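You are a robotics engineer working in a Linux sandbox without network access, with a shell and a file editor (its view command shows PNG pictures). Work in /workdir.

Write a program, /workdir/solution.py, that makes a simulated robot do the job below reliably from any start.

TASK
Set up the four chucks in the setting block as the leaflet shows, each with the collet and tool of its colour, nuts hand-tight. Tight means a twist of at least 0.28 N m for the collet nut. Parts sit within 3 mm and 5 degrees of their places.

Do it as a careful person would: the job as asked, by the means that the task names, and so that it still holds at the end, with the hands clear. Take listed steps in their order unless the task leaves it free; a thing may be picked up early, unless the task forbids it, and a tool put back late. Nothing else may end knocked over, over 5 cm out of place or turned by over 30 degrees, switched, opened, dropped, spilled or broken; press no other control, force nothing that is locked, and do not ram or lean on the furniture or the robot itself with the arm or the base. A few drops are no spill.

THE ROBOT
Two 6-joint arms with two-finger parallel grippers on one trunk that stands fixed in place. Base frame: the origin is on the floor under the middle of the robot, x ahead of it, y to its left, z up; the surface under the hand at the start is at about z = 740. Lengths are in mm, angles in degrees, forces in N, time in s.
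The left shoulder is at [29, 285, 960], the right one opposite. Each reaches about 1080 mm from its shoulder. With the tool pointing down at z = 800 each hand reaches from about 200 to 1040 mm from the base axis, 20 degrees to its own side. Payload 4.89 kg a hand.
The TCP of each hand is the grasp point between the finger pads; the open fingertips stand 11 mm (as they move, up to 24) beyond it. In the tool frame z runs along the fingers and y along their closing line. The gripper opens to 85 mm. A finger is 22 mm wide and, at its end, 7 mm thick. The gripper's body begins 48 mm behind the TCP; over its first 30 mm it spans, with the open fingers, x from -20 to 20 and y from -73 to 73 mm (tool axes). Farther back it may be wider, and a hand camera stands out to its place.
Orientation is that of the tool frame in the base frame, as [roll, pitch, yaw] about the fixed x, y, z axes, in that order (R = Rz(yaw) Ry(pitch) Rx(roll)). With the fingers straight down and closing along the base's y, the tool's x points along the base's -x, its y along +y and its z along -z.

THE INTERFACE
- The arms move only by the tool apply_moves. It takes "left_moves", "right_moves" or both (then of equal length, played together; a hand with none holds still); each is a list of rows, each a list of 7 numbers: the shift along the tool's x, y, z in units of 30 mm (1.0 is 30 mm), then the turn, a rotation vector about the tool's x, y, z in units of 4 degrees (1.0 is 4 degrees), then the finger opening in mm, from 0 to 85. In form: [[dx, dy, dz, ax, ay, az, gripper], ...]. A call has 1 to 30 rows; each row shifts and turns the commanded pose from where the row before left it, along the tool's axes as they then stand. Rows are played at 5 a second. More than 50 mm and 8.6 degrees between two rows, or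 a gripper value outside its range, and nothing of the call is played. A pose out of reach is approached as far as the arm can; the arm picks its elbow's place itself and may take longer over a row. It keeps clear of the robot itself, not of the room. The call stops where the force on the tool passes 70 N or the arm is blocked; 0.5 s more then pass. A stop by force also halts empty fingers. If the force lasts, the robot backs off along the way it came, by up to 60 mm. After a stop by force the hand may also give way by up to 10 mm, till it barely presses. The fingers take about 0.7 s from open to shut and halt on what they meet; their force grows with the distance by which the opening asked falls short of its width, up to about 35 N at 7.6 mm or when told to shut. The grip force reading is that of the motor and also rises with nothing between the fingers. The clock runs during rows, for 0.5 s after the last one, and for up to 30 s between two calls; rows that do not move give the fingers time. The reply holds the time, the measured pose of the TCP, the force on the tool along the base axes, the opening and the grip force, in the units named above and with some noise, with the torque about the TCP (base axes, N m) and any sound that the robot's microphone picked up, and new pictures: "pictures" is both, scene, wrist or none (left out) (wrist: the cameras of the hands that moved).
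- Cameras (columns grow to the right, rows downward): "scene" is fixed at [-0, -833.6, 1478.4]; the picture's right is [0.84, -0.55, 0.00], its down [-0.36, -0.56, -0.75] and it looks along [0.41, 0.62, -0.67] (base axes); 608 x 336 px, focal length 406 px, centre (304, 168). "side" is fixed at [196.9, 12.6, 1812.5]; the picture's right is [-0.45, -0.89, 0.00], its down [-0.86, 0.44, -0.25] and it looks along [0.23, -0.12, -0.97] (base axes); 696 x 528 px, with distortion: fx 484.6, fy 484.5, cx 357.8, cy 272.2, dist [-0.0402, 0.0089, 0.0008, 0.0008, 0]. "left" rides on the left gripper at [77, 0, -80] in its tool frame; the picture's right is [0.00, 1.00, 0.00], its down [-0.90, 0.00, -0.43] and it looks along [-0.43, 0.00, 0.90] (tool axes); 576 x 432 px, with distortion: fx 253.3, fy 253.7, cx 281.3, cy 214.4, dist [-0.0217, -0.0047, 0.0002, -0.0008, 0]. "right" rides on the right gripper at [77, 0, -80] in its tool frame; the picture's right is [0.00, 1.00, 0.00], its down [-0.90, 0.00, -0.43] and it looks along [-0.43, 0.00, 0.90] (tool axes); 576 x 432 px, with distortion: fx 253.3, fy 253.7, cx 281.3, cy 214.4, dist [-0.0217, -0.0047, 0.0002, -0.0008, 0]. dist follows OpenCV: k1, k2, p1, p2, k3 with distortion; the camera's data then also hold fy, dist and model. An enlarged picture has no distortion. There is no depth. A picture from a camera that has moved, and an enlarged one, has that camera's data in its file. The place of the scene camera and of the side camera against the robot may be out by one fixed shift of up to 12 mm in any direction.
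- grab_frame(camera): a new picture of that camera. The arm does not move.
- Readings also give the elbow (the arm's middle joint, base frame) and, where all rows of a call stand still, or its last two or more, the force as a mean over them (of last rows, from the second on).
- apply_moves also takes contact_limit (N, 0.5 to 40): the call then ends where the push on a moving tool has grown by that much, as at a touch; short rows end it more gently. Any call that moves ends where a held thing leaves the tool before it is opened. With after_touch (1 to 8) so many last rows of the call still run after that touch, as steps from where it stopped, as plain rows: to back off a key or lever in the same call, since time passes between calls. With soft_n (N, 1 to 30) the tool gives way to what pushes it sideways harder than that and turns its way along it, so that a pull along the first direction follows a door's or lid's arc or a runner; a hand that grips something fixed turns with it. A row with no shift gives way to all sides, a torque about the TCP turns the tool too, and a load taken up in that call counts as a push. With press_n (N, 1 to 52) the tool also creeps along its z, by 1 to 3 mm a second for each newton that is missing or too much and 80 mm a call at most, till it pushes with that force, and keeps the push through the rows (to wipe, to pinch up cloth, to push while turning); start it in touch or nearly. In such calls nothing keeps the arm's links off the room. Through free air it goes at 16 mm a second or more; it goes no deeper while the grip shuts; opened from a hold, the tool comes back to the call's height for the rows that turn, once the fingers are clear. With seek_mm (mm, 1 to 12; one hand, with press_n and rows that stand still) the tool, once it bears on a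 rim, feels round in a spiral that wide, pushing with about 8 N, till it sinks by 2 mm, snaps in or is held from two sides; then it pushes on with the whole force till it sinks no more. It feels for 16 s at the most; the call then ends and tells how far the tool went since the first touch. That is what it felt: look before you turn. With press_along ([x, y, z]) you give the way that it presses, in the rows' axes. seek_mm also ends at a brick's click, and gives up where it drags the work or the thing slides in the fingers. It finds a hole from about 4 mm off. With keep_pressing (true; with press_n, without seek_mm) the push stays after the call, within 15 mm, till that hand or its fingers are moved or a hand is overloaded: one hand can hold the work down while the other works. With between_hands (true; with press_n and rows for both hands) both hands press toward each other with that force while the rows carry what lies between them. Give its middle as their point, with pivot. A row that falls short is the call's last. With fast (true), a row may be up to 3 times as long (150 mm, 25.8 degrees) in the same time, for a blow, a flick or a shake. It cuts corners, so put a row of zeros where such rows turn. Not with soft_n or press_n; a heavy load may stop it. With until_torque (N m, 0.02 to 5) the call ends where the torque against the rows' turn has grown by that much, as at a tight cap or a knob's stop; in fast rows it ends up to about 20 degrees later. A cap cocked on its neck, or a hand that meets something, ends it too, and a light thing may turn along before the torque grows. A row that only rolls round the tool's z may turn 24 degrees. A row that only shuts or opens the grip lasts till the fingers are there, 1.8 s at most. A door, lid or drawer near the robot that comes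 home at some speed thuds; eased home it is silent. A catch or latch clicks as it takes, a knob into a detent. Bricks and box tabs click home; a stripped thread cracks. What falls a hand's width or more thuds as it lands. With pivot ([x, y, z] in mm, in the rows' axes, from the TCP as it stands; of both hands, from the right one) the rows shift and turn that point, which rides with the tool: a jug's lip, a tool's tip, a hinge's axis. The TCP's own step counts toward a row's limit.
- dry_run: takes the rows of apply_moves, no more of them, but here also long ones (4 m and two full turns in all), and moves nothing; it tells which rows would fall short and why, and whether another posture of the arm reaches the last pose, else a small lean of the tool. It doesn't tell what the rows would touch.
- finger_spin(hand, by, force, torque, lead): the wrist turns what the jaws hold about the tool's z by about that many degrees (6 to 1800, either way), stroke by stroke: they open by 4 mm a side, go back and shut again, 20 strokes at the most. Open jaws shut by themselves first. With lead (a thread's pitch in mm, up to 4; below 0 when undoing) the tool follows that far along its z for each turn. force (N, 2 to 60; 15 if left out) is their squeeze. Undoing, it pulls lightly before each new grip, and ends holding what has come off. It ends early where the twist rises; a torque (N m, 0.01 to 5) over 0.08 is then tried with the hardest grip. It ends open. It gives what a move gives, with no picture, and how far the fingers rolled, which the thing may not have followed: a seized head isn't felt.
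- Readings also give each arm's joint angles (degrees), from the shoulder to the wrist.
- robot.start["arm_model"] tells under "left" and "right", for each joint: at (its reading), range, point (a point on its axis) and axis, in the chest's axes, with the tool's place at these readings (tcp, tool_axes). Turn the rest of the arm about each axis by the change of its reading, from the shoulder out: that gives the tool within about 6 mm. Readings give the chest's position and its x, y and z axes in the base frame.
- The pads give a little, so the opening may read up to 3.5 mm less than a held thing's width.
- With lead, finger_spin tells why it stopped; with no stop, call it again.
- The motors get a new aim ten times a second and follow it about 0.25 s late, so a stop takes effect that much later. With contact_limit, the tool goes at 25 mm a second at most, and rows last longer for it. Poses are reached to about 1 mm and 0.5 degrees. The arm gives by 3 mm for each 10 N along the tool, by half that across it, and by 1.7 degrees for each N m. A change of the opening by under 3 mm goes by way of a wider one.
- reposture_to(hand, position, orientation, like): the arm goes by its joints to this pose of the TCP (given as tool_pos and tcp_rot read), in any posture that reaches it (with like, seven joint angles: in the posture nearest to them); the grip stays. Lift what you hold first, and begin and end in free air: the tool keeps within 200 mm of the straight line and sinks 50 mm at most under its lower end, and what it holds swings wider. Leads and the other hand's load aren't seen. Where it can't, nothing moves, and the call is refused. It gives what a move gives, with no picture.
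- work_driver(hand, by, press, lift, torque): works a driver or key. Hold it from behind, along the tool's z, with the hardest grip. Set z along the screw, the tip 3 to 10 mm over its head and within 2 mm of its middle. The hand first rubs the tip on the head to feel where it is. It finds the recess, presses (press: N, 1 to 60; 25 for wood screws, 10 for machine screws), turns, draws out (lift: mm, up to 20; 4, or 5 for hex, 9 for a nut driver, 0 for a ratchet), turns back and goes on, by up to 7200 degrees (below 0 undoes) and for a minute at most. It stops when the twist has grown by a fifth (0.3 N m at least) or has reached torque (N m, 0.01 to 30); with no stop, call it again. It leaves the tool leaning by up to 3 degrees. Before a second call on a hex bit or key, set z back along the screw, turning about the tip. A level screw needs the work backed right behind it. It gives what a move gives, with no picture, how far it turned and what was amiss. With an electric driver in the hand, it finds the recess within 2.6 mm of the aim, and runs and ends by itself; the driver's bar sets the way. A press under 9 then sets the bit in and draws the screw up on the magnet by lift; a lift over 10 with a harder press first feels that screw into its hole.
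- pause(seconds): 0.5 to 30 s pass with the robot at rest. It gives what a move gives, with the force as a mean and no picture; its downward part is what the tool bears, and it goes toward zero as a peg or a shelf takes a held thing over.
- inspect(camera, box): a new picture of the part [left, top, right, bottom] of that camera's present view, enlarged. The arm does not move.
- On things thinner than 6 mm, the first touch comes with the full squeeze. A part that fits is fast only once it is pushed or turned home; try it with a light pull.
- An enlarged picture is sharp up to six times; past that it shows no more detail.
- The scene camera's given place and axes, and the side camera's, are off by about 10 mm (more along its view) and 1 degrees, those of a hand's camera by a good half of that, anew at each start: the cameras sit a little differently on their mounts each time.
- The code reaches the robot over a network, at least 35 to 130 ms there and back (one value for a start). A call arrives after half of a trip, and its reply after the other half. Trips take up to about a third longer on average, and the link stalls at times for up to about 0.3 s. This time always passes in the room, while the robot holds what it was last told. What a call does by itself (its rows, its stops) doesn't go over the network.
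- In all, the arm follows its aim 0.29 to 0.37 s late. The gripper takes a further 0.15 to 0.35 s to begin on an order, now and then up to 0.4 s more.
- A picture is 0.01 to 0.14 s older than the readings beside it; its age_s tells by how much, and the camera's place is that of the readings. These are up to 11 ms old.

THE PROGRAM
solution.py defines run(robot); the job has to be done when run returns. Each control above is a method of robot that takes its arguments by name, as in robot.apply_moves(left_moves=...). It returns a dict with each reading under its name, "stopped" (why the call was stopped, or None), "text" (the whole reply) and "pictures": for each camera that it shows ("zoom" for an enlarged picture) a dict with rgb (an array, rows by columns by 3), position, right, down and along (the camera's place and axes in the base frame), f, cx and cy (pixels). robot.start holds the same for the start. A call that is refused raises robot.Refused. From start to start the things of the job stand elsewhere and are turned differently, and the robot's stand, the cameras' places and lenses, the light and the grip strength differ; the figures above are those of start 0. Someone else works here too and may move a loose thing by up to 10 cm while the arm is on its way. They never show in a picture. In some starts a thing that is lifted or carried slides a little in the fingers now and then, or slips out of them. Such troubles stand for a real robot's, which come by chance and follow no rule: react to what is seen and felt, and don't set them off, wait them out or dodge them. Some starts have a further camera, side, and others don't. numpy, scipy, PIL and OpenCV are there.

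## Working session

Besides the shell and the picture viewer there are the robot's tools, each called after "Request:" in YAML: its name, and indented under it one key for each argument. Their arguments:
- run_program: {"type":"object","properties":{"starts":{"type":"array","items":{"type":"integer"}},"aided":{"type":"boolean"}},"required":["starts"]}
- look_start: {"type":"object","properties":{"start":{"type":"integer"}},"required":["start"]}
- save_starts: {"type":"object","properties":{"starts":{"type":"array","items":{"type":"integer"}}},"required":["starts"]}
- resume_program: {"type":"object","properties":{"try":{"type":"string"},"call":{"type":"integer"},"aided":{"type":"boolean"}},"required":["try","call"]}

Start 0 reads:
t: 0.0
left_tool_pos: [532.7, 174.3, 1082.5]
left_tcp_rot: [-180.0, 0.0, -180.0]
left_force: [-0.4, -1.0, -0.4]
left_moment: [-0.01, -0.01, 0.05]
left_opening: 85.2
left_grasp_force: 0.0
left_joint angles: [12.9, 3.8, 0.0, 94.9, 98.7, 90.0, 12.9]
left_elbow: [83.5, 408.7, 1384.1]
right_tool_pos: [674.8, -378.1, 1045.5]
right_tcp_rot: [-179.9, 0.0, 180.0]
right_force: [0.4, 0.0, -1.4]
right_moment: [-0.01, 0.03, 0.0]
right_opening: 85.0
right_grasp_force: 0.0
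right_joint angles: [-8.6, 16.1, 0.0, 85.8, 102.0, 90.1, -8.6]
right_elbow: [176.6, -428.0, 1368.2]
chest position: [-0.1, -0.1, 959.8]
chest axes: [[1.0, -0.0004, 0.0], [0.0004, 1.0, 0.0], [0.0, 0.0, 1.0]]
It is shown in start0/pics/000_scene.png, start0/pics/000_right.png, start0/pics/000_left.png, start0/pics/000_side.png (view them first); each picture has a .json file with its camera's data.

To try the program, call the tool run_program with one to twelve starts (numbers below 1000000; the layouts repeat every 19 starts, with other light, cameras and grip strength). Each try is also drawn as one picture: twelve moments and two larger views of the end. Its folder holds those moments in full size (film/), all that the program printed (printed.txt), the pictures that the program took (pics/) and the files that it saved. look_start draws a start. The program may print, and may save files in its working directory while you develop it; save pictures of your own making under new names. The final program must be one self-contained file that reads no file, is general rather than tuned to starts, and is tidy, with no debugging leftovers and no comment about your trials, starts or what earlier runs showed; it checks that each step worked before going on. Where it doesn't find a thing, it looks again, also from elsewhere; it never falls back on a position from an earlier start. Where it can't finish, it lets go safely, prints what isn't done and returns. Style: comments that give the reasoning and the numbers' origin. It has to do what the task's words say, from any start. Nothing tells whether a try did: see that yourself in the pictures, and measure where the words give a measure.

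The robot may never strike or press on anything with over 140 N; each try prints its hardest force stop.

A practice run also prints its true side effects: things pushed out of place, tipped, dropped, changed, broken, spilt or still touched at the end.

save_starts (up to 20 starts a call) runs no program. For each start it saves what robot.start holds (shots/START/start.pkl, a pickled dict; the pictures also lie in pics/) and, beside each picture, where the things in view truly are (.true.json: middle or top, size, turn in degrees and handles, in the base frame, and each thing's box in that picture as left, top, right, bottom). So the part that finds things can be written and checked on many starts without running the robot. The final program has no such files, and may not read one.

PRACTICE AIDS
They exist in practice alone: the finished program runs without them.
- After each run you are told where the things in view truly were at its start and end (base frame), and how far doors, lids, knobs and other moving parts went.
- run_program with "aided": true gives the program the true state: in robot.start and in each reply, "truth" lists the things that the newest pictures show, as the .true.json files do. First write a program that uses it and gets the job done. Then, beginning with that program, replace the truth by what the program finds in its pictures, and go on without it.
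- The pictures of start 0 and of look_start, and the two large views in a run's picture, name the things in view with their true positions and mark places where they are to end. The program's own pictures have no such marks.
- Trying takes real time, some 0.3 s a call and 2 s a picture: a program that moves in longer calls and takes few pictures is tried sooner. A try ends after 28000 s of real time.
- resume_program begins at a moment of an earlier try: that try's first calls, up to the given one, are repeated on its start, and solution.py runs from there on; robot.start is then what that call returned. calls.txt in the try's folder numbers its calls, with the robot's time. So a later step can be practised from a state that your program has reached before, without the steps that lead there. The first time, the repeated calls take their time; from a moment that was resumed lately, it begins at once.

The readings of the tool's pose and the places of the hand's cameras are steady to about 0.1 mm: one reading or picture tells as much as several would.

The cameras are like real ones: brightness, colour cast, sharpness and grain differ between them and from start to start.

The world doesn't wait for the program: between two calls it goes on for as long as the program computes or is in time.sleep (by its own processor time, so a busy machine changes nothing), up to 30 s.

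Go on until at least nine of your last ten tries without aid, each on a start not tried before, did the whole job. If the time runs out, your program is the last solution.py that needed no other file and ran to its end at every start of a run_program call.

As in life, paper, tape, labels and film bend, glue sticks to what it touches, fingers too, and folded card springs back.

```bash
cd /workdir; ls -laR . | head -50; cat start0/pics/*.json; nproc; free -g; python3 --version
```

```text
.:
total 16
drwxr-xr-x  4 agent agent 4096 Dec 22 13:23 .
drwxr-xr-x 22 root  root  4096 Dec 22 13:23 ..
drwxr-xr-x  2 agent agent 4096 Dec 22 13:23 pics
drwxr-xr-x  3 agent agent 4096 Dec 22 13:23 start0

./pics:
total 8
drwxr-xr-x 2 agent agent 4096 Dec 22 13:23 .
drwxr-xr-x 4 agent agent 4096 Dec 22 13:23 ..

./start0:
total 12
drwxr-xr-x 3 agent agent 4096 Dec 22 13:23 .
drwxr-xr-x 4 agent agent 4096 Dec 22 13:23 ..
drwxr-xr-x 2 agent agent 4096 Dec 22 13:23 pics

./start0/pics:
total 1556
drwxr-xr-x 2 agent agent   4096 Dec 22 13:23 .
drwxr-xr-x 3 agent agent   4096 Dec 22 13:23 ..
-rw-r--r-- 1 agent agent    273 Jan  1  1970 000_left.json
-rw-r--r-- 1 agent agent 334223 Jan  1  1970 000_left.png
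-rw-r--r-- 1 agent agent    275 Jan  1  1970 000_right.json
-rw-r--r-- 1 agent agent 323875 Jan  1  1970 000_right.png
-rw-r--r-- 1 agent agent    194 Jan  1  1970 000_scene.json
-rw-r--r-- 1 agent agent 365802 Jan  1  1970 000_scene.png
-rw-r--r-- 1 agent agent    272 Jan  1  1970 000_side.json
-rw-r--r-- 1 agent agent 536238 Jan  1  1970 000_side.png
{"position": [456.0, 174.2, 1162.3], "right": [0.0006, 1.0, 0.0007], "down": [0.9034, -0.0008, 0.4286], "along": [0.4286, 0.0005, -0.9034], "f": 253.3, "cx": 281.3, "cy": 214.4, "fy": 253.7, "dist": [-0.0217, -0.0047, 0.0002, -0.0008, 0], "model": "radial", "age_s": 0.053}{"position": [598.9, -378.1, 1124.9], "right": [0.0002, 1.0, -0.0015], "down": [0.9033, 0.0005, 0.4291], "along": [0.4291, -0.0015, -0.9033], "f": 253.3, "cx": 281.3, "cy": 214.4, "fy": 253.7, "dist": [-0.0217, -0.0047, 0.0002, -0.0008, 0], "model": "radial", "age_s": 0.038}{"position": [-0.0, -833.6, 1478.4], "right": [0.8359, -0.5488, 0.0], "down": [-0.365, -0.5559, -0.7469], "along": [0.4099, 0.6243, -0.665], "f": 405.6, "cx": 304.0, "cy": 168.0, "age_s": 0.085}{"position": [196.9, 12.6, 1812.5], "right": [-0.454, -0.891, 0.0], "down": [-0.8619, 0.4392, -0.2535], "along": [0.2258, -0.1151, -0.9673], "f": 484.6, "cx": 357.8, "cy": 272.2, "fy": 484.5, "dist": [-0.0402, 0.0089, 0.0008, 0.0008, 0], "model": "radial", "age_s": 0.082}2
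               total        used        free      shared  buff/cache   available
Mem:               3           0           3           0           0           3
Swap:              0           0           0
Python 3.13.15
```

View /workdir/start0/pics/000_scene.png

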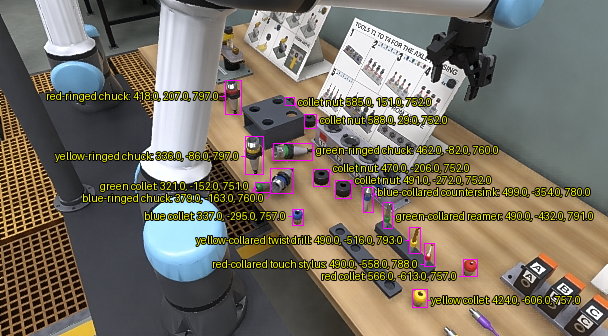

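View /workdir/start0/pics/000_right.png

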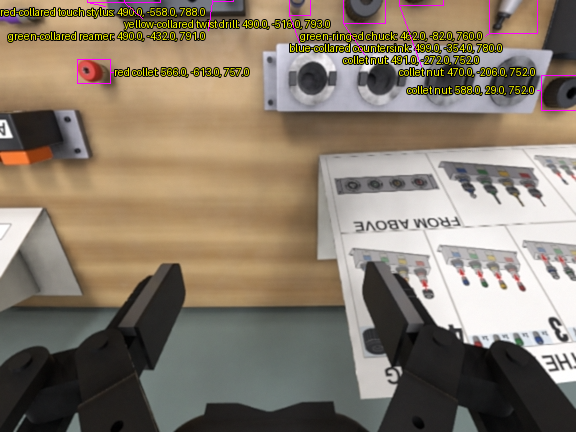

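View /workdir/start0/pics/000_left.png

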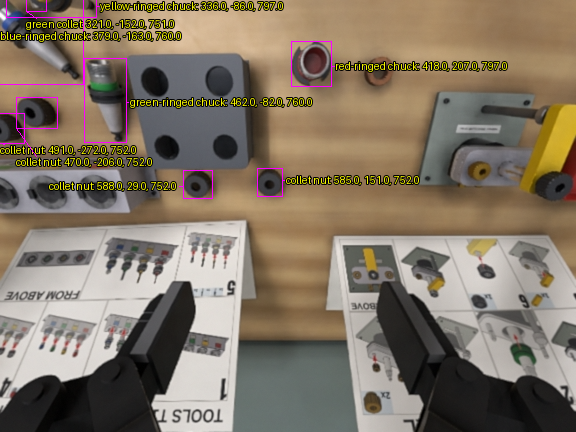

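View /workdir/start0/pics/000_side.png

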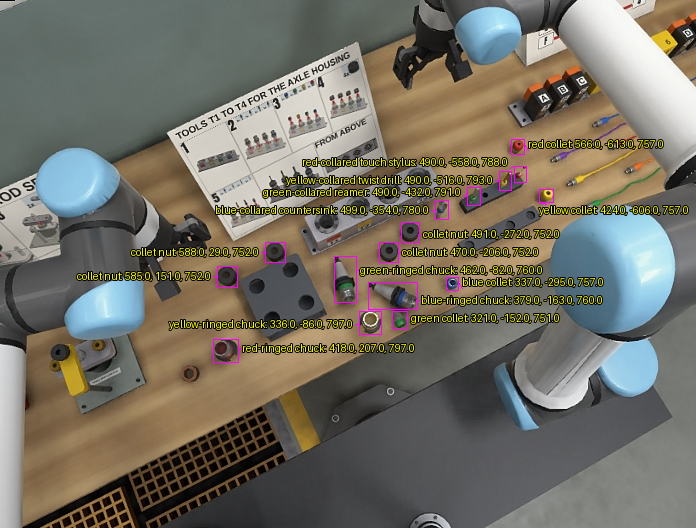

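Request:
save_starts:
  starts: [0,1,2,3,4,5,6,7,8,9,10,11,12,13,14,15,16,17,18,19]

```text
shots/0: start.pkl, pics/000_scene.true.json, pics/000_right.true.json, pics/000_left.true.json, pics/000_side.true.json
shots/1: start.pkl, pics/000_scene.true.json, pics/000_right.true.json, pics/000_left.true.json, pics/000_side.true.json
shots/2: start.pkl, pics/000_scene.true.json, pics/000_right.true.json, pics/000_left.true.json, pics/000_side.true.json
shots/3: start.pkl, pics/000_scene.true.json, pics/000_right.true.json, pics/000_left.true.json, pics/000_side.true.json
shots/4: start.pkl, pics/000_scene.true.json, pics/000_right.true.json, pics/000_left.true.json, pics/000_side.true.json
shots/5: start.pkl, pics/000_scene.true.json, pics/000_right.true.json, pics/000_left.true.json, pics/000_side.true.json
shots/6: start.pkl, pics/000_scene.true.json, pics/000_right.true.json, pics/000_left.true.json, pics/000_side.true.json
shots/7: start.pkl, pics/000_scene.true.json, pics/000_right.true.json, pics/000_left.true.json, pics/000_side.true.json
shots/8: start.pkl, pics/000_scene.true.json, pics/000_right.true.json, pics/000_left.true.json, pics/000_side.true.json
shots/9: start.pkl, pics/000_scene.true.json, pics/000_right.true.json, pics/000_left.true.json, pics/000_side.true.json
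shots/10: start.pkl, pics/000_scene.true.json, pics/000_right.true.json, pics/000_left.true.json, pics/000_side.true.json
shots/11: start.pkl, pics/000_scene.true.json, pics/000_right.true.json, pics/000_left.true.json, pics/000_side.true.json
shots/12: start.pkl, pics/000_scene.true.json, pics/000_right.true.json, pics/000_left.true.json, pics/000_side.true.json
shots/13: start.pkl, pics/000_scene.true.json, pics/000_right.true.json, pics/000_left.true.json, pics/000_side.true.json
shots/14: start.pkl, pics/000_scene.true.json, pics/000_right.true.json, pics/000_left.true.json, pics/000_side.true.json
shots/15: start.pkl, pics/000_scene.true.json, pics/000_right.true.json, pics/000_left.true.json, pics/000_side.true.json
shots/16: start.pkl, pics/000_scene.true.json, pics/000_right.true.json, pics/000_left.true.json, pics/000_side.true.json
shots/17: start.pkl, pics/000_scene.true.json, pics/000_right.true.json, pics/000_left.true.json, pics/000_side.true.json
shots/18: start.pkl, pics/000_scene.true.json, pics/000_right.true.json, pics/000_left.true.json, pics/000_side.true.json
shots/19: start.pkl, pics/000_scene.true.json, pics/000_right.true.json, pics/000_left.true.json, pics/000_side.true.json
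```

```bash
cd /workdir; ls shots/0/pics; cat shots/0/pics/000_side.true.json; echo; python3 -c "
import pickle
d=pickle.load(open('shots/0/start.pkl','rb'))
for k,v in d.items():
    if k!='pictures': print(k,v)
for k,v in d['pictures'].items(): print(k,{a:(b if a!='rgb' else b.shape) for a,b in v.items()})
"; pip list 2>/dev/null; which gcc g++ cc
```

```text
000_left.json
000_left.png
000_left.true.json
000_right.json
000_right.png
000_right.true.json
000_scene.json
000_scene.png
000_scene.true.json
000_side.json
000_side.png
000_side.true.json
{"time_s": 0.0, "things": [{"name": "red-ringed chuck", "centre": [418.0, 207.0, 797.0], "size": [43.0, 46.0, 114.0], "yaw": -162.0, "tilt": 0, "foot_top_z": [740.0, 854.0], "box": [213, 339, 238, 362]}, {"name": "red collet", "centre": [566.0, -613.0, 757.0], "size": [26.0, 24.0, 34.0], "yaw": -141.0, "tilt": 0, "foot_top_z": [740.0, 774.0], "box": [511, 139, 524, 154]}, {"name": "red-collared touch stylus", "centre": [490.0, -558.0, 788.0], "size": [12.0, 12.0, 90.0], "yaw": -90.0, "tilt": 0, "foot_top_z": [743.0, 833.0], "box": [514, 166, 526, 182]}, {"name": "yellow-ringed chuck", "centre": [336.0, -86.0, 797.0], "size": [43.0, 46.0, 114.0], "yaw": 100.0, "tilt": 0, "foot_top_z": [740.0, 854.0], "box": [359, 311, 381, 334]}, {"name": "yellow collet", "centre": [424.0, -606.0, 757.0], "size": [26.0, 24.0, 34.0], "yaw": -65.0, "tilt": 0, "foot_top_z": [740.0, 774.0], "box": [539, 189, 553, 202]}, {"name": "yellow-collared twist drill", "centre": [490.0, -516.0, 793.0], "size": [14.0, 14.0, 100.0], "yaw": -90.0, "tilt": 0, "foot_top_z": [743.0, 843.0], "box": [499, 171, 511, 190]}, {"name": "green-ringed chuck", "centre": [462.0, -82.0, 760.0], "size": [43.0, 46.0, 114.0], "yaw": -89.0, "tilt": 75, "foot_top_z": [715.0, 805.0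], "box": [334, 256, 356, 302]}, {"name": "green collet", "centre": [321.0, -152.0, 751.0], "size": [26.0, 24.0, 34.0], "yaw": -88.0, "tilt": 82, "foot_top_z": [731.0, 770.0], "box": [392, 311, 407, 328]}, {"name": "green-collared reamer", "centre": [490.0, -432.0, 791.0], "size": [16.0, 16.0, 97.0], "yaw": -90.0, "tilt": 0, "foot_top_z": [743.0, 840.0], "box": [467, 187, 480, 205]}, {"name": "blue-ringed chuck", "centre": [379.0, -163.0, 760.0], "size": [43.0, 46.0, 114.0], "yaw": -65.0, "tilt": 75, "foot_top_z": [715.0, 805.0], "box": [368, 282, 417, 309]}, {"name": "blue collet", "centre": [337.0, -295.0, 757.0], "size": [26.0, 24.0, 34.0], "yaw": -77.0, "tilt": 0, "foot_top_z": [740.0, 774.0], "box": [446, 277, 458, 290]}, {"name": "blue-collared countersink", "centre": [499.0, -354.0, 780.0], "size": [21.0, 21.0, 80.0], "yaw": 18.0, "tilt": 0, "foot_top_z": [740.0, 820.0], "box": [435, 200, 448, 219]}, {"name": "collet nut", "centre": [585.0, 151.0, 752.0], "size": [42.0, 42.0, 25.0], "yaw": -78.0, "tilt": 0, "foot_top_z": [740.0, 765.0], "box": [217, 266, 237, 287]}, {"name": "collet nut", "centre": [491.0, -272.0, 752.0], "size": [42.0, 42.0, 25.0], "yaw": -174.0, "tilt": 0, "foot_top_z": [740.0, 765.0], "box": [401, 222, 419, 242]}, {"name": "collet nut", "centre": [588.0, 29.0, 752.0], "size": [42.0, 42.0, 25.0], "yaw": 103.0, "tilt": 0, "foot_top_z": [740.0, 765.0], "box": [265, 242, 285, 262]}, {"name": "collet nut", "centre": [470.0, -206.0, 752.0], "size": [42.0, 42.0, 25.0], "yaw": -82.0, "tilt": 0, "foot_top_z": [740.0, 765.0], "box": [379, 242, 398, 262]}]}
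stopped None
text t: 0.0
left_tool_pos: [532.7, 174.3, 1082.5]
left_tcp_rot: [-180.0, 0.0, -180.0]
left_force: [-0.4, -1.0, -0.4]
left_moment: [-0.01, -0.01, 0.05]
left_opening: 85.2
left_grasp_force: 0.0
left_joint angles: [12.9, 3.8, 0.0, 94.9, 98.7, 90.0, 12.9]
left_elbow: [83.5, 408.7, 1384.1]
right_tool_pos: [674.8, -378.1, 1045.5]
right_tcp_rot: [-179.9, 0.0, 180.0]
right_force: [0.4, 0.0, -1.4]
right_moment: [-0.01, 0.03, 0.0]
right_opening: 85.0
right_grasp_force: 0.0
right_joint angles: [-8.6, 16.1, 0.0, 85.8, 102.0, 90.1, -8.6]
right_elbow: [176.6, -428.0, 1368.2]
chest position: [-0.1, -0.1, 959.8]
chest axes: [[1.0, -0.0004, 0.0], [0.0004, 1.0, 0.0], [0.0, 0.0, 1.0]]
t 0.0
left_tool_pos [532.7, 174.3, 1082.5]
left_tcp_rot [-180.0, 0.0, -180.0]
left_force [-0.4, -1.0, -0.4]
left_moment [-0.01, -0.01, 0.05]
left_opening 85.2
left_grasp_force 0.0
left_joint angles [12.9, 3.8, 0.0, 94.9, 98.7, 90.0, 12.9]
left_elbow [83.5, 408.7, 1384.1]
right_tool_pos [674.8, -378.1, 1045.5]
right_tcp_rot [-179.9, 0.0, 180.0]
right_force [0.4, 0.0, -1.4]
right_moment [-0.01, 0.03, 0.0]
right_opening 85.0
right_grasp_force 0.0
right_joint angles [-8.6, 16.1, 0.0, 85.8, 102.0, 90.1, -8.6]
right_elbow [176.6, -428.0, 1368.2]
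chest position [-0.1, -0.1, 959.8]
chest axes [[1.0, -0.0004, 0.0], [0.0004, 1.0, 0.0], [0.0, 0.0, 1.0]]
arm_model {'left': {'at': [12.88, 3.79, 0.0, 94.94, 98.73, 90.0, 12.85], 'range': [[-170.0, 170.0], [-95.0, 112.0], [0.0, 0.0], [2.0, 164.0], [-66.0, 273.0], [-170.0, 170.0], [-175.0, 175.0]], 'point': [[60.0, 420.0, 0.0], [29.2, 285.5, 0.0], [29.2, 285.5, 0.0], [85.8, 406.9, 424.1], [463.5, 320.6, 364.6], [435.2, 196.8, 364.6], [532.7, 174.5, 264.6]], 'axis': [[0.0, 0.0, -1.0], [0.2229, 0.9748, 0.0], [0.0, 0.0, 0.0], [0.2229, 0.9748, 0.0], [-0.2229, -0.9748, 0.0], [0.9749, -0.2229, 0.0], [0.0001, 0.0001, 1.0]], 'slides': [False, False, False, False, False, False, False], 'tcp': [532.7, 174.5, 122.5], 'tool_axes': [[-1.0, 0.0004, 0.0001], [0.0004, 1.0, -0.0001], [-0.0001, -0.0001, -1.0]]}, 'right': {'at': [-8.58, 16.1, 0.0, 85.81, 101.96, 90.11, -8.58], 'range': [[-170.0, 170.0], [-95.0, 112.0], [0.0, 0.0], [2.0, 164.0], [-66.0, 273.0], [-170.0, 170.0], [-175.0, 175.0]], 'point': [[60.0, -420.0, 0.0], [80.6, -283.5, 0.0], [80.6, -283.5, 0.0], [177.6, -430.7, 408.3], [556.9, -487.9, 327.4], [575.8, -362.3, 327.4], [674.8, -377.5, 227.5]], 'axis': [[0.0, 0.0, 1.0], [0.1492, 0.9888, 0.0], [0.0, 0.0, 0.0], [0.1492, 0.9888, 0.0], [-0.1492, -0.9888, 0.0], [-0.9888, 0.1492, -0.0008], [0.0005, -0.0021, -1.0]], 'slides': [False, False, False, False, False, False, False], 'tcp': [674.8, -377.8, 85.5], 'tool_axes': [[-1.0, 0.0001, -0.0005], [0.0001, 1.0, -0.0021], [0.0005, -0.0021, -1.0]]}}
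scene {'position': array([  -0. , -833.6, 1478.4]), 'right': array([ 0.8359, -0.5488,  0.    ]), 'down': array([-0.365 , -0.5559, -0.7469]), 'along': array([ 0.4099,  0.6243, -0.665 ]), 'f': 405.6, 'cx': 304.0, 'cy': 168.0, 'age_s': 0.085, 'rgb': (336, 608, 3)}
right {'position': array([ 598.9, -378.1, 1124.9]), 'right': array([ 2.0e-04,  1.0e+00, -1.5e-03]), 'down': array([9.033e-01, 5.000e-04, 4.291e-01]), 'along': array([ 0.4291, -0.0015, -0.9033]), 'f': 253.3, 'cx': 281.3, 'cy': 214.4, 'fy': 253.7, 'dist': array([-0.0217, -0.0047,  0.0002, -0.0008,  0.    ]), 'model': 'radial', 'age_s': 0.038, 'rgb': (432, 576, 3)}
left {'position': array([ 456. ,  174.2, 1162.3]), 'right': array([6.e-04, 1.e+00, 7.e-04]), 'down': array([ 9.034e-01, -8.000e-04,  4.286e-01]), 'along': array([ 4.286e-01,  5.000e-04, -9.034e-01]), 'f': 253.3, 'cx': 281.3, 'cy': 214.4, 'fy': 253.7, 'dist': array([-0.0217, -0.0047,  0.0002, -0.0008,  0.    ]), 'model': 'radial', 'age_s': 0.053, 'rgb': (432, 576, 3)}
side {'position': array([ 196.9,   12.6, 1812.5]), 'right': array([-0.454, -0.891,  0.   ]), 'down': array([-0.8619,  0.4392, -0.2535]), 'along': array([ 0.2258, -0.1151, -0.9673]), 'f': 484.6, 'cx': 357.8, 'cy': 272.2, 'fy': 484.5, 'dist': array([-0.0402,  0.0089,  0.0008,  0.0008,  0.    ]), 'model': 'radial', 'age_s': 0.082, 'rgb': (528, 696, 3)}which: no gcc in (/usr/local/sbin:/usr/local/bin:/usr/sbin:/usr/bin:/sbin:/bin)
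which: no g++ in (/usr/local/sbin:/usr/local/bin:/usr/sbin:/usr/bin:/sbin:/bin)
which: no cc in (/usr/local/sbin:/usr/local/bin:/usr/sbin:/usr/bin:/sbin:/bin)
```

```bash
cd /workdir; python3 -c "
import numpy, scipy, cv2, PIL; print(numpy.__version__, scipy.__version__, cv2.__version__, PIL.__version__)
import pkgutil; print([m.name for m in pkgutil.iter_modules() if 'site-packages' in str(m.module_finder)])
"
cat > tools_truth.py <<'E'
import json,glob,sys,pickle
def truth(s):
    T={}
    for f in glob.glob(f'shots/{s}/pics/*.true.json'):
        for t in json.load(open(f))['things']:
            T[(t['name'],tuple(t.get('centre',t.get('top',[]))))]=t
    return list(T.values())
if __name__=='__main__':
  for s in range(20):
    d=pickle.load(open(f'shots/{s}/start.pkl','rb'))
    print('==',s,list(d['pictures']),d['left_tool_pos'],d['right_tool_pos'],d['chest position'])
    for t in sorted(truth(s),key=lambda t:t['name'][::-1]):
        print('  ',t['name'],t['centre'],'yaw',t['yaw'],'tilt',t['tilt'], {k:v for k,v in t.items() if k not in('name','centre','yaw','tilt','box','size','foot_top_z')} or '', t['size'] if s<3 else '')
E
python3 tools_truth.py
```

```text
2.3.5 1.16.1 4.12.0 12.3.0
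['OpenGL', 'PIL', 'absl', 'etils', 'fsspec', 'glfw', 'importlib_resources', 'mujoco', 'numpy', 'scipy', 'typing_extensions', 'zipp']
== 0 ['scene', 'right', 'left', 'side'] [532.7, 174.3, 1082.5] [674.8, -378.1, 1045.5] [-0.1, -0.1, 959.8]
   red-ringed chuck [418.0, 207.0, 797.0] yaw -162.0 tilt 0  [43.0, 46.0, 114.0]
   blue-ringed chuck [379.0, -163.0, 760.0] yaw -65.0 tilt 75  [43.0, 46.0, 114.0]
   green-ringed chuck [462.0, -82.0, 760.0] yaw -89.0 tilt 75  [43.0, 46.0, 114.0]
   yellow-ringed chuck [336.0, -86.0, 797.0] yaw 100.0 tilt 0  [43.0, 46.0, 114.0]
   blue-collared countersink [499.0, -354.0, 780.0] yaw 18.0 tilt 0  [21.0, 21.0, 80.0]
   yellow-collared twist drill [490.0, -516.0, 793.0] yaw -90.0 tilt 0  [14.0, 14.0, 100.0]
   green-collared reamer [490.0, -432.0, 791.0] yaw -90.0 tilt 0  [16.0, 16.0, 97.0]
   red-collared touch stylus [490.0, -558.0, 788.0] yaw -90.0 tilt 0  [12.0, 12.0, 90.0]
   red collet [566.0, -613.0, 757.0] yaw -141.0 tilt 0  [26.0, 24.0, 34.0]
   blue collet [337.0, -295.0, 757.0] yaw -77.0 tilt 0  [26.0, 24.0, 34.0]
   green collet [321.0, -152.0, 751.0] yaw -88.0 tilt 82  [26.0, 24.0, 34.0]
   yellow collet [424.0, -606.0, 757.0] yaw -65.0 tilt 0  [26.0, 24.0, 34.0]
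   collet nut [585.0, 151.0, 752.0] yaw -78.0 tilt 0  [42.0, 42.0, 25.0]
   collet nut [491.0, -272.0, 752.0] yaw -174.0 tilt 0  [42.0, 42.0, 25.0]
   collet nut [588.0, 29.0, 752.0] yaw 103.0 tilt 0  [42.0, 42.0, 25.0]
   collet nut [470.0, -206.0, 752.0] yaw -82.0 tilt 0  [42.0, 42.0, 25.0]
== 1 ['scene', 'right', 'left', 'side'] [516.1, 219.1, 1075.0] [646.7, -279.4, 1086.5] [-0.1, 0.0, 959.8]
   red-ringed chuck [425.0, 322.0, 797.0] yaw 106.0 tilt 0  [43.0, 46.0, 114.0]
   blue-ringed chuck [361.0, -38.0, 797.0] yaw -33.0 tilt 0  [43.0, 46.0, 114.0]
   green-ringed chuck [292.0, 341.0, 797.0] yaw 112.0 tilt 0  [43.0, 46.0, 114.0]
   yellow-ringed chuck [387.0, -138.0, 797.0] yaw -13.0 tilt 0  [43.0, 46.0, 114.0]
   blue-collared countersink [452.0, -347.0, 780.0] yaw 179.0 tilt 0  [21.0, 21.0, 80.0]
   yellow-collared twist drill [390.0, -366.0, 793.0] yaw -90.0 tilt 0  [14.0, 14.0, 100.0]
   green-collared reamer [390.0, -282.0, 791.0] yaw -90.0 tilt 0  [16.0, 16.0, 97.0]
   red-collared touch stylus [390.0, -408.0, 788.0] yaw -90.0 tilt 0  [12.0, 12.0, 90.0]
   red collet [479.0, -281.0, 757.0] yaw -10.0 tilt 0  [26.0, 24.0, 34.0]
   blue collet [404.0, -221.0, 757.0] yaw 11.0 tilt 0  [26.0, 24.0, 34.0]
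   green collet [228.0, -361.0, 757.0] yaw 0.0 tilt 0  [26.0, 24.0, 34.0]
   yellow collet [287.0, -127.0, 757.0] yaw 166.0 tilt 0  [26.0, 24.0, 34.0]
   collet nut [285.0, -43.0, 752.0] yaw 97.0 tilt 0  [42.0, 42.0, 25.0]
   collet nut [361.0, 79.0, 752.0] yaw -56.0 tilt 0  [42.0, 42.0, 25.0]
   collet nut [339.0, -221.0, 752.0] yaw -150.0 tilt 0  [42.0, 42.0, 25.0]
   collet nut [530.0, -341.0, 752.0] yaw 97.0 tilt 0  [42.0, 42.0, 25.0]
== 2 ['scene', 'right', 'left', 'side'] [651.5, 270.0, 1011.3] [531.9, -176.5, 1046.4] [-0.1, 0.0, 960.0]
   red-ringed chuck [304.0, 235.0, 797.0] yaw 10.0 tilt 0  [43.0, 46.0, 114.0]
   blue-ringed chuck [440.0, -114.0, 763.0] yaw 33.0 tilt 72  [43.0, 46.0, 114.0]
   green-ringed chuck [467.0, 75.0, 760.0] yaw -171.0 tilt 75  [43.0, 46.0, 114.0]
   yellow-ringed chuck [325.0, 30.0, 797.0] yaw 178.0 tilt 0  [43.0, 46.0, 114.0]
   blue-collared countersink [452.0, -40.0, 780.0] yaw 71.0 tilt 0  [21.0, 21.0, 80.0]
   yellow-collared twist drill [440.0, -366.0, 793.0] yaw -90.0 tilt 0  [14.0, 14.0, 100.0]
   green-collared reamer [440.0, -282.0, 791.0] yaw -90.0 tilt 0  [16.0, 16.0, 97.0]
   red-collared touch stylus [440.0, -408.0, 788.0] yaw -90.0 tilt 0  [12.0, 12.0, 90.0]
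   red collet [288.0, -217.0, 757.0] yaw 69.0 tilt 0  [26.0, 24.0, 34.0]
   blue collet [579.0, -363.0, 757.0] yaw 118.0 tilt 0  [26.0, 24.0, 34.0]
   green collet [308.0, -463.0, 757.0] yaw -135.0 tilt 0  [26.0, 24.0, 34.0]
   yellow collet [311.0, -135.0, 757.0] yaw -23.0 tilt 0  [26.0, 24.0, 34.0]
   collet nut [424.0, 22.0, 752.0] yaw -65.0 tilt 0  [42.0, 42.0, 25.0]
   collet nut [567.0, 215.0, 752.0] yaw 162.0 tilt 0  [42.0, 42.0, 25.0]
   collet nut [366.0, -120.0, 752.0] yaw -88.0 tilt 0  [42.0, 42.0, 25.0]
   collet nut [435.0, -211.0, 752.0] yaw -133.0 tilt 0  [42.0, 42.0, 25.0]
== 3 ['scene', 'right', 'left', 'side'] [659.9, 222.6, 1077.9] [602.1, -322.3, 1031.3] [-0.0, 0.0, 959.9]
   red-ringed chuck [422.0, -208.0, 797.0] yaw -76.0 tilt 0  
   blue-ringed chuck [389.0, -71.0, 760.0] yaw 97.0 tilt 75  
   green-ringed chuck [246.0, 114.0, 797.0] yaw -73.0 tilt 0  
   yellow-ringed chuck [337.0, -151.0, 760.0] yaw -24.0 tilt 75  
   blue-collared countersink [231.0, -395.0, 780.0] yaw -11.0 tilt 0  
   yellow-collared twist drill [390.0, -516.0, 793.0] yaw -90.0 tilt 0  
   green-collared reamer [390.0, -432.0, 791.0] yaw -90.0 tilt 0  
   red-collared touch stylus [390.0, -558.0, 788.0] yaw -90.0 tilt 0  
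   red collet [240.0, -325.0, 757.0] yaw 56.0 tilt 0  
   blue collet [428.0, -635.0, 757.0] yaw 47.0 tilt 0  
   green collet [249.0, -512.0, 757.0] yaw -75.0 tilt 0  
   yellow collet [348.0, -607.0, 757.0] yaw 118.0 tilt 0  
   collet nut [529.0, 171.0, 752.0] yaw 107.0 tilt 0  
   collet nut [327.0, -258.0, 752.0] yaw -140.0 tilt 0  
   collet nut [362.0, -349.0, 752.0] yaw -176.0 tilt 0  
   collet nut [255.0, -171.0, 752.0] yaw -148.0 tilt 0  
== 4 ['scene', 'right', 'left', 'side'] [507.0, 239.0, 1108.8] [635.1, -308.0, 1099.6] [-0.1, 0.1, 960.2]
   red-ringed chuck [562.0, 214.0, 797.0] yaw 126.0 tilt 0  
   blue-ringed chuck [345.0, -26.0, 760.0] yaw 9.0 tilt 75  
   green-ringed chuck [573.0, 51.0, 797.0] yaw 67.0 tilt 0  
   yellow-ringed chuck [295.0, 53.0, 797.0] yaw 122.0 tilt 0  
   blue-collared countersink [443.0, -175.0, 780.0] yaw 128.0 tilt 0  
   yellow-collared twist drill [440.0, -466.0, 793.0] yaw -90.0 tilt 0  
   green-collared reamer [440.0, -382.0, 791.0] yaw -90.0 tilt 0  
   red-collared touch stylus [440.0, -508.0, 788.0] yaw -90.0 tilt 0  
   red collet [420.0, -327.0, 757.0] yaw -12.0 tilt 0  
   blue collet [452.0, -243.0, 757.0] yaw -170.0 tilt 0  
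   green collet [273.0, -284.0, 757.0] yaw 150.0 tilt 0  
   yellow collet [506.0, -425.0, 757.0] yaw -13.0 tilt 0  
   collet nut [339.0, -98.0, 752.0] yaw 20.0 tilt 0  
   collet nut [375.0, -182.0, 752.0] yaw 57.0 tilt 0  
   collet nut [296.0, -207.0, 752.0] yaw -132.0 tilt 0  
   collet nut [425.0, -95.0, 752.0] yaw -168.0 tilt 0  
== 5 ['scene', 'right', 'left', 'side'] [537.1, 160.0, 1037.9] [632.2, -281.0, 1031.9] [0.1, -0.1, 960.0]
   red-ringed chuck [533.0, 105.0, 797.0] yaw 14.0 tilt 0  
   blue-ringed chuck [267.0, -208.0, 797.0] yaw -34.0 tilt 0  
   green-ringed chuck [367.0, -137.0, 760.0] yaw -90.0 tilt 75  
   yellow-ringed chuck [453.0, 273.0, 797.0] yaw -152.0 tilt 0  
   blue-collared countersink [593.0, -548.0, 780.0] yaw -15.0 tilt 0  
   yellow-collared twist drill [390.0, -466.0, 793.0] yaw -90.0 tilt 0  
   green-collared reamer [390.0, -382.0, 791.0] yaw -90.0 tilt 0  
   red-collared touch stylus [390.0, -508.0, 788.0] yaw -90.0 tilt 0  
   red collet [319.0, -274.0, 757.0] yaw -112.0 tilt 0  
   blue collet [519.0, -381.0, 757.0] yaw -79.0 tilt 0  
   green collet [298.0, -577.0, 757.0] yaw 39.0 tilt 0  
   yellow collet [226.0, -309.0, 757.0] yaw 83.0 tilt 0  
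   collet nut [319.0, -66.0, 752.0] yaw 39.0 tilt 0  
   collet nut [390.0, -277.0, 752.0] yaw 56.0 tilt 0  
   collet nut [395.0, -46.0, 752.0] yaw 167.0 tilt 0  
   collet nut [260.0, 17.0, 752.0] yaw -116.0 tilt 0  
== 6 ['scene', 'right', 'left', 'side'] [550.8, 103.5, 1059.9] [702.9, -397.3, 1018.6] [0.0, -0.1, 959.9]
   red-ringed chuck [411.0, -134.0, 797.0] yaw -34.0 tilt 0  
   blue-ringed chuck [555.0, 211.0, 797.0] yaw 134.0 tilt 0  
   green-ringed chuck [513.0, -249.0, 797.0] yaw -73.0 tilt 0  
   yellow-ringed chuck [395.0, 175.0, 797.0] yaw 22.0 tilt 0  
   blue-collared countersink [503.0, -188.0, 780.0] yaw -11.0 tilt 0  
   yellow-collared twist drill [490.0, -516.0, 793.0] yaw -90.0 tilt 0  
   green-collared reamer [490.0, -432.0, 791.0] yaw -90.0 tilt 0  
   red-collared touch stylus [490.0, -558.0, 788.0] yaw -90.0 tilt 0  
   red collet [352.0, -425.0, 757.0] yaw 12.0 tilt 0  
   blue collet [686.0, -533.0, 757.0] yaw -178.0 tilt 0  
   green collet [336.0, -234.0, 757.0] yaw -6.0 tilt 0  
   yellow collet [339.0, -377.0, 757.0] yaw -102.0 tilt 0  
   collet nut [354.0, 34.0, 752.0] yaw -1.0 tilt 0  
   collet nut [719.0, 84.0, 752.0] yaw -11.0 tilt 0  
   collet nut [613.0, -20.0, 752.0] yaw 100.0 tilt 0  
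   collet nut [454.0, -346.0, 752.0] yaw 84.0 tilt 0  
== 7 ['scene', 'right', 'left', 'side'] [532.1, 176.2, 1116.4] [574.4, -355.3, 1103.4] [-0.0, -0.1, 960.1]
   red-ringed chuck [256.0, 114.0, 797.0] yaw -79.0 tilt 0  
   blue-ringed chuck [389.0, -162.0, 797.0] yaw -171.0 tilt 0  
   green-ringed chuck [336.0, 13.0, 797.0] yaw 173.0 tilt 0  
   yellow-ringed chuck [268.0, 226.0, 797.0] yaw 55.0 tilt 0  
   blue-collared countersink [255.0, -438.0, 780.0] yaw -160.0 tilt 0  
   yellow-collared twist drill [390.0, -416.0, 793.0] yaw -90.0 tilt 0  
   green-collared reamer [390.0, -332.0, 791.0] yaw -90.0 tilt 0  
   red-collared touch stylus [390.0, -458.0, 788.0] yaw -90.0 tilt 0  
   red collet [470.0, -507.0, 757.0] yaw 41.0 tilt 0  
   blue collet [494.0, -405.0, 757.0] yaw -126.0 tilt 0  
   green collet [477.0, -340.0, 757.0] yaw 88.0 tilt 0  
   yellow collet [423.0, -532.0, 757.0] yaw 88.0 tilt 0  
   collet nut [378.0, -73.0, 752.0] yaw 58.0 tilt 0  
   collet nut [256.0, -50.0, 752.0] yaw 19.0 tilt 0  
   collet nut [259.0, -205.0, 752.0] yaw 148.0 tilt 0  
   collet nut [372.0, -243.0, 752.0] yaw 19.0 tilt 0  
== 8 ['scene', 'right', 'left', 'side'] [601.5, 262.3, 1018.0] [591.5, -241.9, 1041.8] [0.0, 0.1, 960.0]
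   red-ringed chuck [535.0, 136.0, 797.0] yaw 45.0 tilt 0  
   blue-ringed chuck [346.0, -78.0, 797.0] yaw 180.0 tilt 0  
   green-ringed chuck [356.0, 4.0, 797.0] yaw 119.0 tilt 0  
   yellow-ringed chuck [413.0, 253.0, 797.0] yaw 129.0 tilt 0  
   blue-collared countersink [287.0, -517.0, 780.0] yaw 48.0 tilt 0  
   yellow-collared twist drill [390.0, -416.0, 793.0] yaw -90.0 tilt 0  
   green-collared reamer [390.0, -332.0, 791.0] yaw -90.0 tilt 0  
   red-collared touch stylus [390.0, -458.0, 788.0] yaw -90.0 tilt 0  
   red collet [379.0, -501.0, 757.0] yaw 175.0 tilt 0  
   blue collet [254.0, 18.0, 757.0] yaw -170.0 tilt 0  
   green collet [517.0, -331.0, 757.0] yaw 134.0 tilt 0  
   yellow collet [320.0, -214.0, 757.0] yaw -87.0 tilt 0  
   collet nut [254.0, -134.0, 752.0] yaw -154.0 tilt 0  
   collet nut [386.0, -233.0, 752.0] yaw -165.0 tilt 0  
   collet nut [241.0, -416.0, 752.0] yaw 161.0 tilt 0  
   collet nut [264.0, -221.0, 752.0] yaw 154.0 tilt 0  
== 9 ['scene', 'right', 'left', 'side'] [552.4, 434.0, 1054.2] [538.2, -156.3, 1072.4] [-0.1, 0.0, 960.0]
   red-ringed chuck [503.0, 397.0, 797.0] yaw 69.0 tilt 0  
   blue-ringed chuck [443.0, -58.0, 797.0] yaw 51.0 tilt 0  
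   green-ringed chuck [392.0, 334.0, 797.0] yaw -67.0 tilt 0  
   yellow-ringed chuck [321.0, -21.0, 797.0] yaw -150.0 tilt 0  
   blue-collared countersink [603.0, -396.0, 780.0] yaw 49.0 tilt 0  
   yellow-collared twist drill [440.0, -366.0, 793.0] yaw -90.0 tilt 0  
   green-collared reamer [440.0, -282.0, 791.0] yaw -90.0 tilt 0  
   red-collared touch stylus [440.0, -408.0, 788.0] yaw -90.0 tilt 0  
   red collet [285.0, -319.0, 757.0] yaw 11.0 tilt 0  
   blue collet [516.0, -297.0, 757.0] yaw -155.0 tilt 0  
   green collet [523.0, -403.0, 757.0] yaw -111.0 tilt 0  
   yellow collet [374.0, -93.0, 757.0] yaw -99.0 tilt 0  
   collet nut [628.0, 193.0, 752.0] yaw -74.0 tilt 0  
   collet nut [299.0, -136.0, 752.0] yaw -35.0 tilt 0  
   collet nut [361.0, 72.0, 752.0] yaw -39.0 tilt 0  
   collet nut [430.0, -164.0, 752.0] yaw -32.0 tilt 0  
== 10 ['scene', 'right', 'left', 'side'] [645.6, 277.5, 1103.0] [564.5, -239.9, 1009.6] [-0.1, -0.0, 960.1]
   red-ringed chuck [256.0, 206.0, 797.0] yaw -102.0 tilt 0  
   blue-ringed chuck [487.0, 54.0, 800.0] yaw -121.0 tilt 0  
   green-ringed chuck [313.0, -150.0, 797.0] yaw -87.0 tilt 0  
   yellow-ringed chuck [249.0, 135.0, 797.0] yaw -119.0 tilt 0  
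   blue-collared countersink [236.0, -311.0, 780.0] yaw -53.0 tilt 0  
   yellow-collared twist drill [390.0, -416.0, 793.0] yaw -90.0 tilt 0  
   green-collared reamer [390.0, -332.0, 791.0] yaw -90.0 tilt 0  
   red-collared touch stylus [390.0, -458.0, 788.0] yaw -90.0 tilt 0  
   red collet [284.0, -483.0, 757.0] yaw -13.0 tilt 0  
   blue collet [231.0, -153.0, 757.0] yaw 1.0 tilt 0  
   green collet [448.0, -459.0, 757.0] yaw 178.0 tilt 0  
   yellow collet [582.0, -360.0, 757.0] yaw -152.0 tilt 0  
   collet nut [380.0, -22.0, 752.0] yaw -93.0 tilt 0  
   collet nut [305.0, -215.0, 752.0] yaw 163.0 tilt 0  
   collet nut [304.0, -44.0, 752.0] yaw 51.0 tilt 0  
   collet nut [391.0, -230.0, 752.0] yaw 100.0 tilt 0  
== 11 ['scene', 'right', 'left', 'side'] [548.1, 410.4, 1066.4] [556.9, -64.6, 1099.5] [0.1, 0.0, 959.8]
   red-ringed chuck [582.0, 311.0, 797.0] yaw 116.0 tilt 0  
   blue-ringed chuck [401.0, 63.0, 761.0] yaw -31.0 tilt 90  
   green-ringed chuck [466.0, 411.0, 797.0] yaw 27.0 tilt 0  
   yellow-ringed chuck [295.0, 268.0, 797.0] yaw 126.0 tilt 0  
   blue-collared countersink [482.0, -150.0, 780.0] yaw 29.0 tilt 0  
   yellow-collared twist drill [440.0, -316.0, 793.0] yaw -90.0 tilt 0  
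   green-collared reamer [440.0, -232.0, 791.0] yaw -90.0 tilt 0  
   red-collared touch stylus [440.0, -358.0, 788.0] yaw -90.0 tilt 0  
   red collet [500.0, -345.0, 757.0] yaw -179.0 tilt 0  
   blue collet [282.0, -292.0, 757.0] yaw 16.0 tilt 0  
   green collet [397.0, 20.0, 751.0] yaw -22.0 tilt 82  
   yellow collet [523.0, -244.0, 757.0] yaw 64.0 tilt 0  
   collet nut [308.0, 97.0, 752.0] yaw 136.0 tilt 0  
   collet nut [358.0, 18.0, 752.0] yaw -81.0 tilt 0  
   collet nut [438.0, -45.0, 752.0] yaw 159.0 tilt 0  
   collet nut [408.0, -129.0, 752.0] yaw -22.0 tilt 0  
== 12 ['scene', 'right', 'left', 'side'] [667.8, 325.0, 1052.2] [667.1, -244.3, 1031.7] [-0.2, 0.1, 960.0]
   red-ringed chuck [450.0, 4.0, 797.0] yaw 15.0 tilt 0  
   blue-ringed chuck [359.0, 61.0, 797.0] yaw 162.0 tilt 0  
   green-ringed chuck [298.0, -73.0, 797.0] yaw 154.0 tilt 0  
   yellow-ringed chuck [537.0, 208.0, 797.0] yaw 121.0 tilt 0  
   blue-collared countersink [487.0, -230.0, 780.0] yaw 162.0 tilt 0  
   yellow-collared twist drill [440.0, -366.0, 793.0] yaw -90.0 tilt 0  
   green-collared reamer [440.0, -282.0, 791.0] yaw -90.0 tilt 0  
   red-collared touch stylus [440.0, -408.0, 788.0] yaw -90.0 tilt 0  
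   red collet [296.0, -194.0, 757.0] yaw -153.0 tilt 0  
   blue collet [504.0, -385.0, 757.0] yaw -113.0 tilt 0  
   green collet [408.0, -56.0, 757.0] yaw 23.0 tilt 0  
   yellow collet [321.0, -298.0, 757.0] yaw 119.0 tilt 0  
   collet nut [441.0, -120.0, 752.0] yaw -38.0 tilt 0  
   collet nut [494.0, -294.0, 752.0] yaw -37.0 tilt 0  
   collet nut [400.0, -218.0, 752.0] yaw -102.0 tilt 0  
   collet nut [369.0, -114.0, 752.0] yaw 94.0 tilt 0  
== 13 ['scene', 'right', 'left', 'side'] [577.2, 265.4, 1098.2] [534.8, -166.9, 1099.7] [-0.0, -0.1, 960.1]
   red-ringed chuck [489.0, 245.0, 797.0] yaw 150.0 tilt 0  
   blue-ringed chuck [382.0, 170.0, 797.0] yaw -107.0 tilt 0  
   green-ringed chuck [406.0, -61.0, 797.0] yaw -156.0 tilt 0  
   yellow-ringed chuck [496.0, 118.0, 760.0] yaw 90.0 tilt 78  
   blue-collared countersink [500.0, -467.0, 780.0] yaw 113.0 tilt 0  
   yellow-collared twist drill [390.0, -516.0, 793.0] yaw -90.0 tilt 0  
   green-collared reamer [390.0, -432.0, 791.0] yaw -90.0 tilt 0  
   red-collared touch stylus [390.0, -558.0, 788.0] yaw -90.0 tilt 0  
   red collet [433.0, -590.0, 757.0] yaw 74.0 tilt 0  
   blue collet [266.0, -325.0, 757.0] yaw -174.0 tilt 0  
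   green collet [373.0, -249.0, 757.0] yaw -33.0 tilt 0  
   yellow collet [286.0, -252.0, 757.0] yaw 44.0 tilt 0  
   collet nut [498.0, 23.0, 752.0] yaw -53.0 tilt 0  
   collet nut [240.0, -52.0, 752.0] yaw -24.0 tilt 0  
   collet nut [299.0, -124.0, 752.0] yaw -168.0 tilt 0  
   collet nut [372.0, -177.0, 752.0] yaw -31.0 tilt 0  
== 14 ['scene', 'right', 'left', 'side'] [590.7, 231.1, 1066.0] [602.6, -171.8, 1055.0] [0.0, 0.1, 959.8]
   red-ringed chuck [707.0, 191.0, 797.0] yaw -16.0 tilt 0  
   blue-ringed chuck [565.0, 21.0, 797.0] yaw 69.0 tilt 0  
   green-ringed chuck [705.0, 113.0, 797.0] yaw 114.0 tilt 0  
   yellow-ringed chuck [418.0, 354.0, 797.0] yaw 145.0 tilt 0  
   blue-collared countersink [528.0, -159.0, 780.0] yaw -43.0 tilt 0  
   yellow-collared twist drill [540.0, -366.0, 793.0] yaw -90.0 tilt 0  
   green-collared reamer [540.0, -282.0, 791.0] yaw -90.0 tilt 0  
   red-collared touch stylus [540.0, -408.0, 788.0] yaw -90.0 tilt 0  
   red collet [407.0, -37.0, 757.0] yaw 69.0 tilt 0  
   blue collet [631.0, -474.0, 757.0] yaw -117.0 tilt 0  
   green collet [546.0, -47.0, 757.0] yaw -3.0 tilt 0  
   yellow collet [525.0, -486.0, 757.0] yaw 87.0 tilt 0  
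   collet nut [438.0, -134.0, 752.0] yaw 114.0 tilt 0  
   collet nut [383.0, 155.0, 752.0] yaw 175.0 tilt 0  
   collet nut [467.0, 24.0, 752.0] yaw -79.0 tilt 0  
   collet nut [698.0, -319.0, 752.0] yaw 61.0 tilt 0  
== 15 ['scene', 'right', 'left', 'side'] [520.0, 209.7, 1090.4] [599.7, -235.7, 1114.6] [-0.0, -0.0, 960.0]
   red-ringed chuck [529.0, 208.0, 797.0] yaw 81.0 tilt 0  
   blue-ringed chuck [318.0, 230.0, 797.0] yaw -169.0 tilt 0  
   green-ringed chuck [558.0, 107.0, 797.0] yaw 11.0 tilt 0  
   yellow-ringed chuck [533.0, -3.0, 797.0] yaw 176.0 tilt 0  
   blue-collared countersink [259.0, -351.0, 780.0] yaw 76.0 tilt 0  
   yellow-collared twist drill [390.0, -516.0, 793.0] yaw -90.0 tilt 0  
   green-collared reamer [390.0, -432.0, 791.0] yaw -90.0 tilt 0  
   red-collared touch stylus [390.0, -558.0, 788.0] yaw -90.0 tilt 0  
   red collet [241.0, -642.0, 757.0] yaw 148.0 tilt 0  
   blue collet [248.0, -470.0, 757.0] yaw 164.0 tilt 0  
   green collet [374.0, -187.0, 757.0] yaw 37.0 tilt 0  
   yellow collet [318.0, -158.0, 757.0] yaw -148.0 tilt 0  
   collet nut [324.0, -75.0, 752.0] yaw -74.0 tilt 0  
   collet nut [417.0, -266.0, 752.0] yaw -81.0 tilt 0  
   collet nut [393.0, -374.0, 752.0] yaw -12.0 tilt 0  
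   collet nut [316.0, -252.0, 752.0] yaw -34.0 tilt 0  
== 16 ['scene', 'right', 'left', 'side'] [542.4, 141.7, 1082.5] [509.5, -233.8, 1046.8] [0.0, -0.1, 960.0]
   red-ringed chuck [473.0, -19.0, 797.0] yaw -160.0 tilt 0  
   blue-ringed chuck [409.0, -199.0, 797.0] yaw -71.0 tilt 0  
   green-ringed chuck [519.0, 261.0, 760.0] yaw 172.0 tilt 75  
   yellow-ringed chuck [302.0, 129.0, 797.0] yaw -143.0 tilt 0  
   blue-collared countersink [400.0, -451.0, 780.0] yaw 109.0 tilt 0  
   yellow-collared twist drill [440.0, -466.0, 793.0] yaw -90.0 tilt 0  
   green-collared reamer [440.0, -382.0, 791.0] yaw -90.0 tilt 0  
   red-collared touch stylus [440.0, -508.0, 788.0] yaw -90.0 tilt 0  
   red collet [390.0, -278.0, 757.0] yaw 98.0 tilt 0  
   blue collet [474.0, -246.0, 757.0] yaw -42.0 tilt 0  
   green collet [563.0, -459.0, 757.0] yaw 58.0 tilt 0  
   yellow collet [439.0, -321.0, 757.0] yaw -6.0 tilt 0  
   collet nut [309.0, -46.0, 752.0] yaw -123.0 tilt 0  
   collet nut [522.0, 65.0, 752.0] yaw 66.0 tilt 0  
   collet nut [335.0, -216.0, 752.0] yaw 141.0 tilt 0  
   collet nut [314.0, -120.0, 752.0] yaw -20.0 tilt 0  
== 17 ['scene', 'right', 'left', 'side'] [540.5, 357.3, 1015.1] [547.2, -120.5, 1113.8] [-0.1, -0.2, 960.1]
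   red-ringed chuck [662.0, 158.0, 797.0] yaw 74.0 tilt 0  
   blue-ringed chuck [742.0, 124.0, 797.0] yaw -99.0 tilt 0  
   green-ringed chuck [786.0, 446.0, 760.0] yaw -176.0 tilt 75  
   yellow-ringed chuck [600.0, 302.0, 797.0] yaw 56.0 tilt 0  
   blue-collared countersink [591.0, -318.0, 780.0] yaw 84.0 tilt 0  
   yellow-collared twist drill [740.0, -266.0, 793.0] yaw -90.0 tilt 0  
   green-collared reamer [740.0, -182.0, 791.0] yaw -90.0 tilt 0  
   red-collared touch stylus [740.0, -308.0, 788.0] yaw -90.0 tilt 0  
   red collet [676.0, 51.0, 757.0] yaw 13.0 tilt 0  
   blue collet [810.0, -242.0, 757.0] yaw 104.0 tilt 0  
   green collet [717.0, -123.0, 757.0] yaw -42.0 tilt 0  
   yellow collet [867.0, -312.0, 757.0] yaw 112.0 tilt 0  
   collet nut [714.0, 461.0, 752.0] yaw -104.0 tilt 0  
   collet nut [726.0, -58.0, 752.0] yaw -74.0 tilt 0  
   collet nut [635.0, -31.0, 752.0] yaw -57.0 tilt 0  
   collet nut [648.0, -369.0, 752.0] yaw -28.0 tilt 0  
== 18 ['scene', 'right', 'left', 'side'] [573.4, 276.1, 1080.8] [597.1, -308.4, 1085.7] [-0.0, -0.1, 960.0]
   red-ringed chuck [786.0, 142.0, 797.0] yaw 119.0 tilt 0  
   blue-ringed chuck [615.0, 24.0, 760.0] yaw 84.0 tilt 75  
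   green-ringed chuck [648.0, 351.0, 760.0] yaw 168.0 tilt 75  
   yellow-ringed chuck [504.0, 90.0, 797.0] yaw 34.0 tilt 0  
   blue-collared countersink [760.0, -288.0, 780.0] yaw 87.0 tilt 0  
   yellow-collared twist drill [640.0, -366.0, 793.0] yaw -90.0 tilt 0  
   green-collared reamer [640.0, -282.0, 791.0] yaw -90.0 tilt 0  
   red-collared touch stylus [640.0, -408.0, 788.0] yaw -90.0 tilt 0  
   red collet [740.0, -355.0, 757.0] yaw 105.0 tilt 0  
   blue collet [630.0, -215.0, 757.0] yaw -16.0 tilt 0  
   green collet [491.0, -41.0, 757.0] yaw 119.0 tilt 0  
   yellow collet [618.0, -162.0, 757.0] yaw 28.0 tilt 0  
   collet nut [531.0, -136.0, 752.0] yaw 113.0 tilt 0  
   collet nut [613.0, -75.0, 752.0] yaw -92.0 tilt 0  
   collet nut [569.0, -15.0, 752.0] yaw -77.0 tilt 0  
   collet nut [496.0, -320.0, 752.0] yaw -149.0 tilt 0  
== 19 ['scene', 'right', 'left', 'side'] [547.8, 118.7, 1027.4] [528.2, -288.1, 1012.0] [-0.0, 0.1, 960.2]
   red-ringed chuck [418.0, 207.0, 797.0] yaw -162.0 tilt 0  
   blue-ringed chuck [380.0, -163.0, 760.0] yaw -65.0 tilt 75  
   green-ringed chuck [462.0, -82.0, 760.0] yaw -89.0 tilt 75  
   yellow-ringed chuck [336.0, -86.0, 797.0] yaw 100.0 tilt 0  
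   blue-collared countersink [499.0, -353.0, 780.0] yaw 18.0 tilt 0  
   yellow-collared twist drill [490.0, -516.0, 793.0] yaw -90.0 tilt 0  
   green-collared reamer [490.0, -432.0, 791.0] yaw -90.0 tilt 0  
   red-collared touch stylus [490.0, -558.0, 788.0] yaw -90.0 tilt 0  
   red collet [566.0, -613.0, 757.0] yaw -141.0 tilt 0  
   blue collet [337.0, -295.0, 757.0] yaw -77.0 tilt 0  
   green collet [321.0, -152.0, 751.0] yaw -88.0 tilt 82  
   yellow collet [424.0, -606.0, 757.0] yaw -65.0 tilt 0  
   collet nut [585.0, 151.0, 752.0] yaw -78.0 tilt 0  
   collet nut [491.0, -272.0, 752.0] yaw -173.0 tilt 0  
   collet nut [588.0, 29.0, 752.0] yaw 103.0 tilt 0  
   collet nut [470.0, -206.0, 752.0] yaw -82.0 tilt 0  
```

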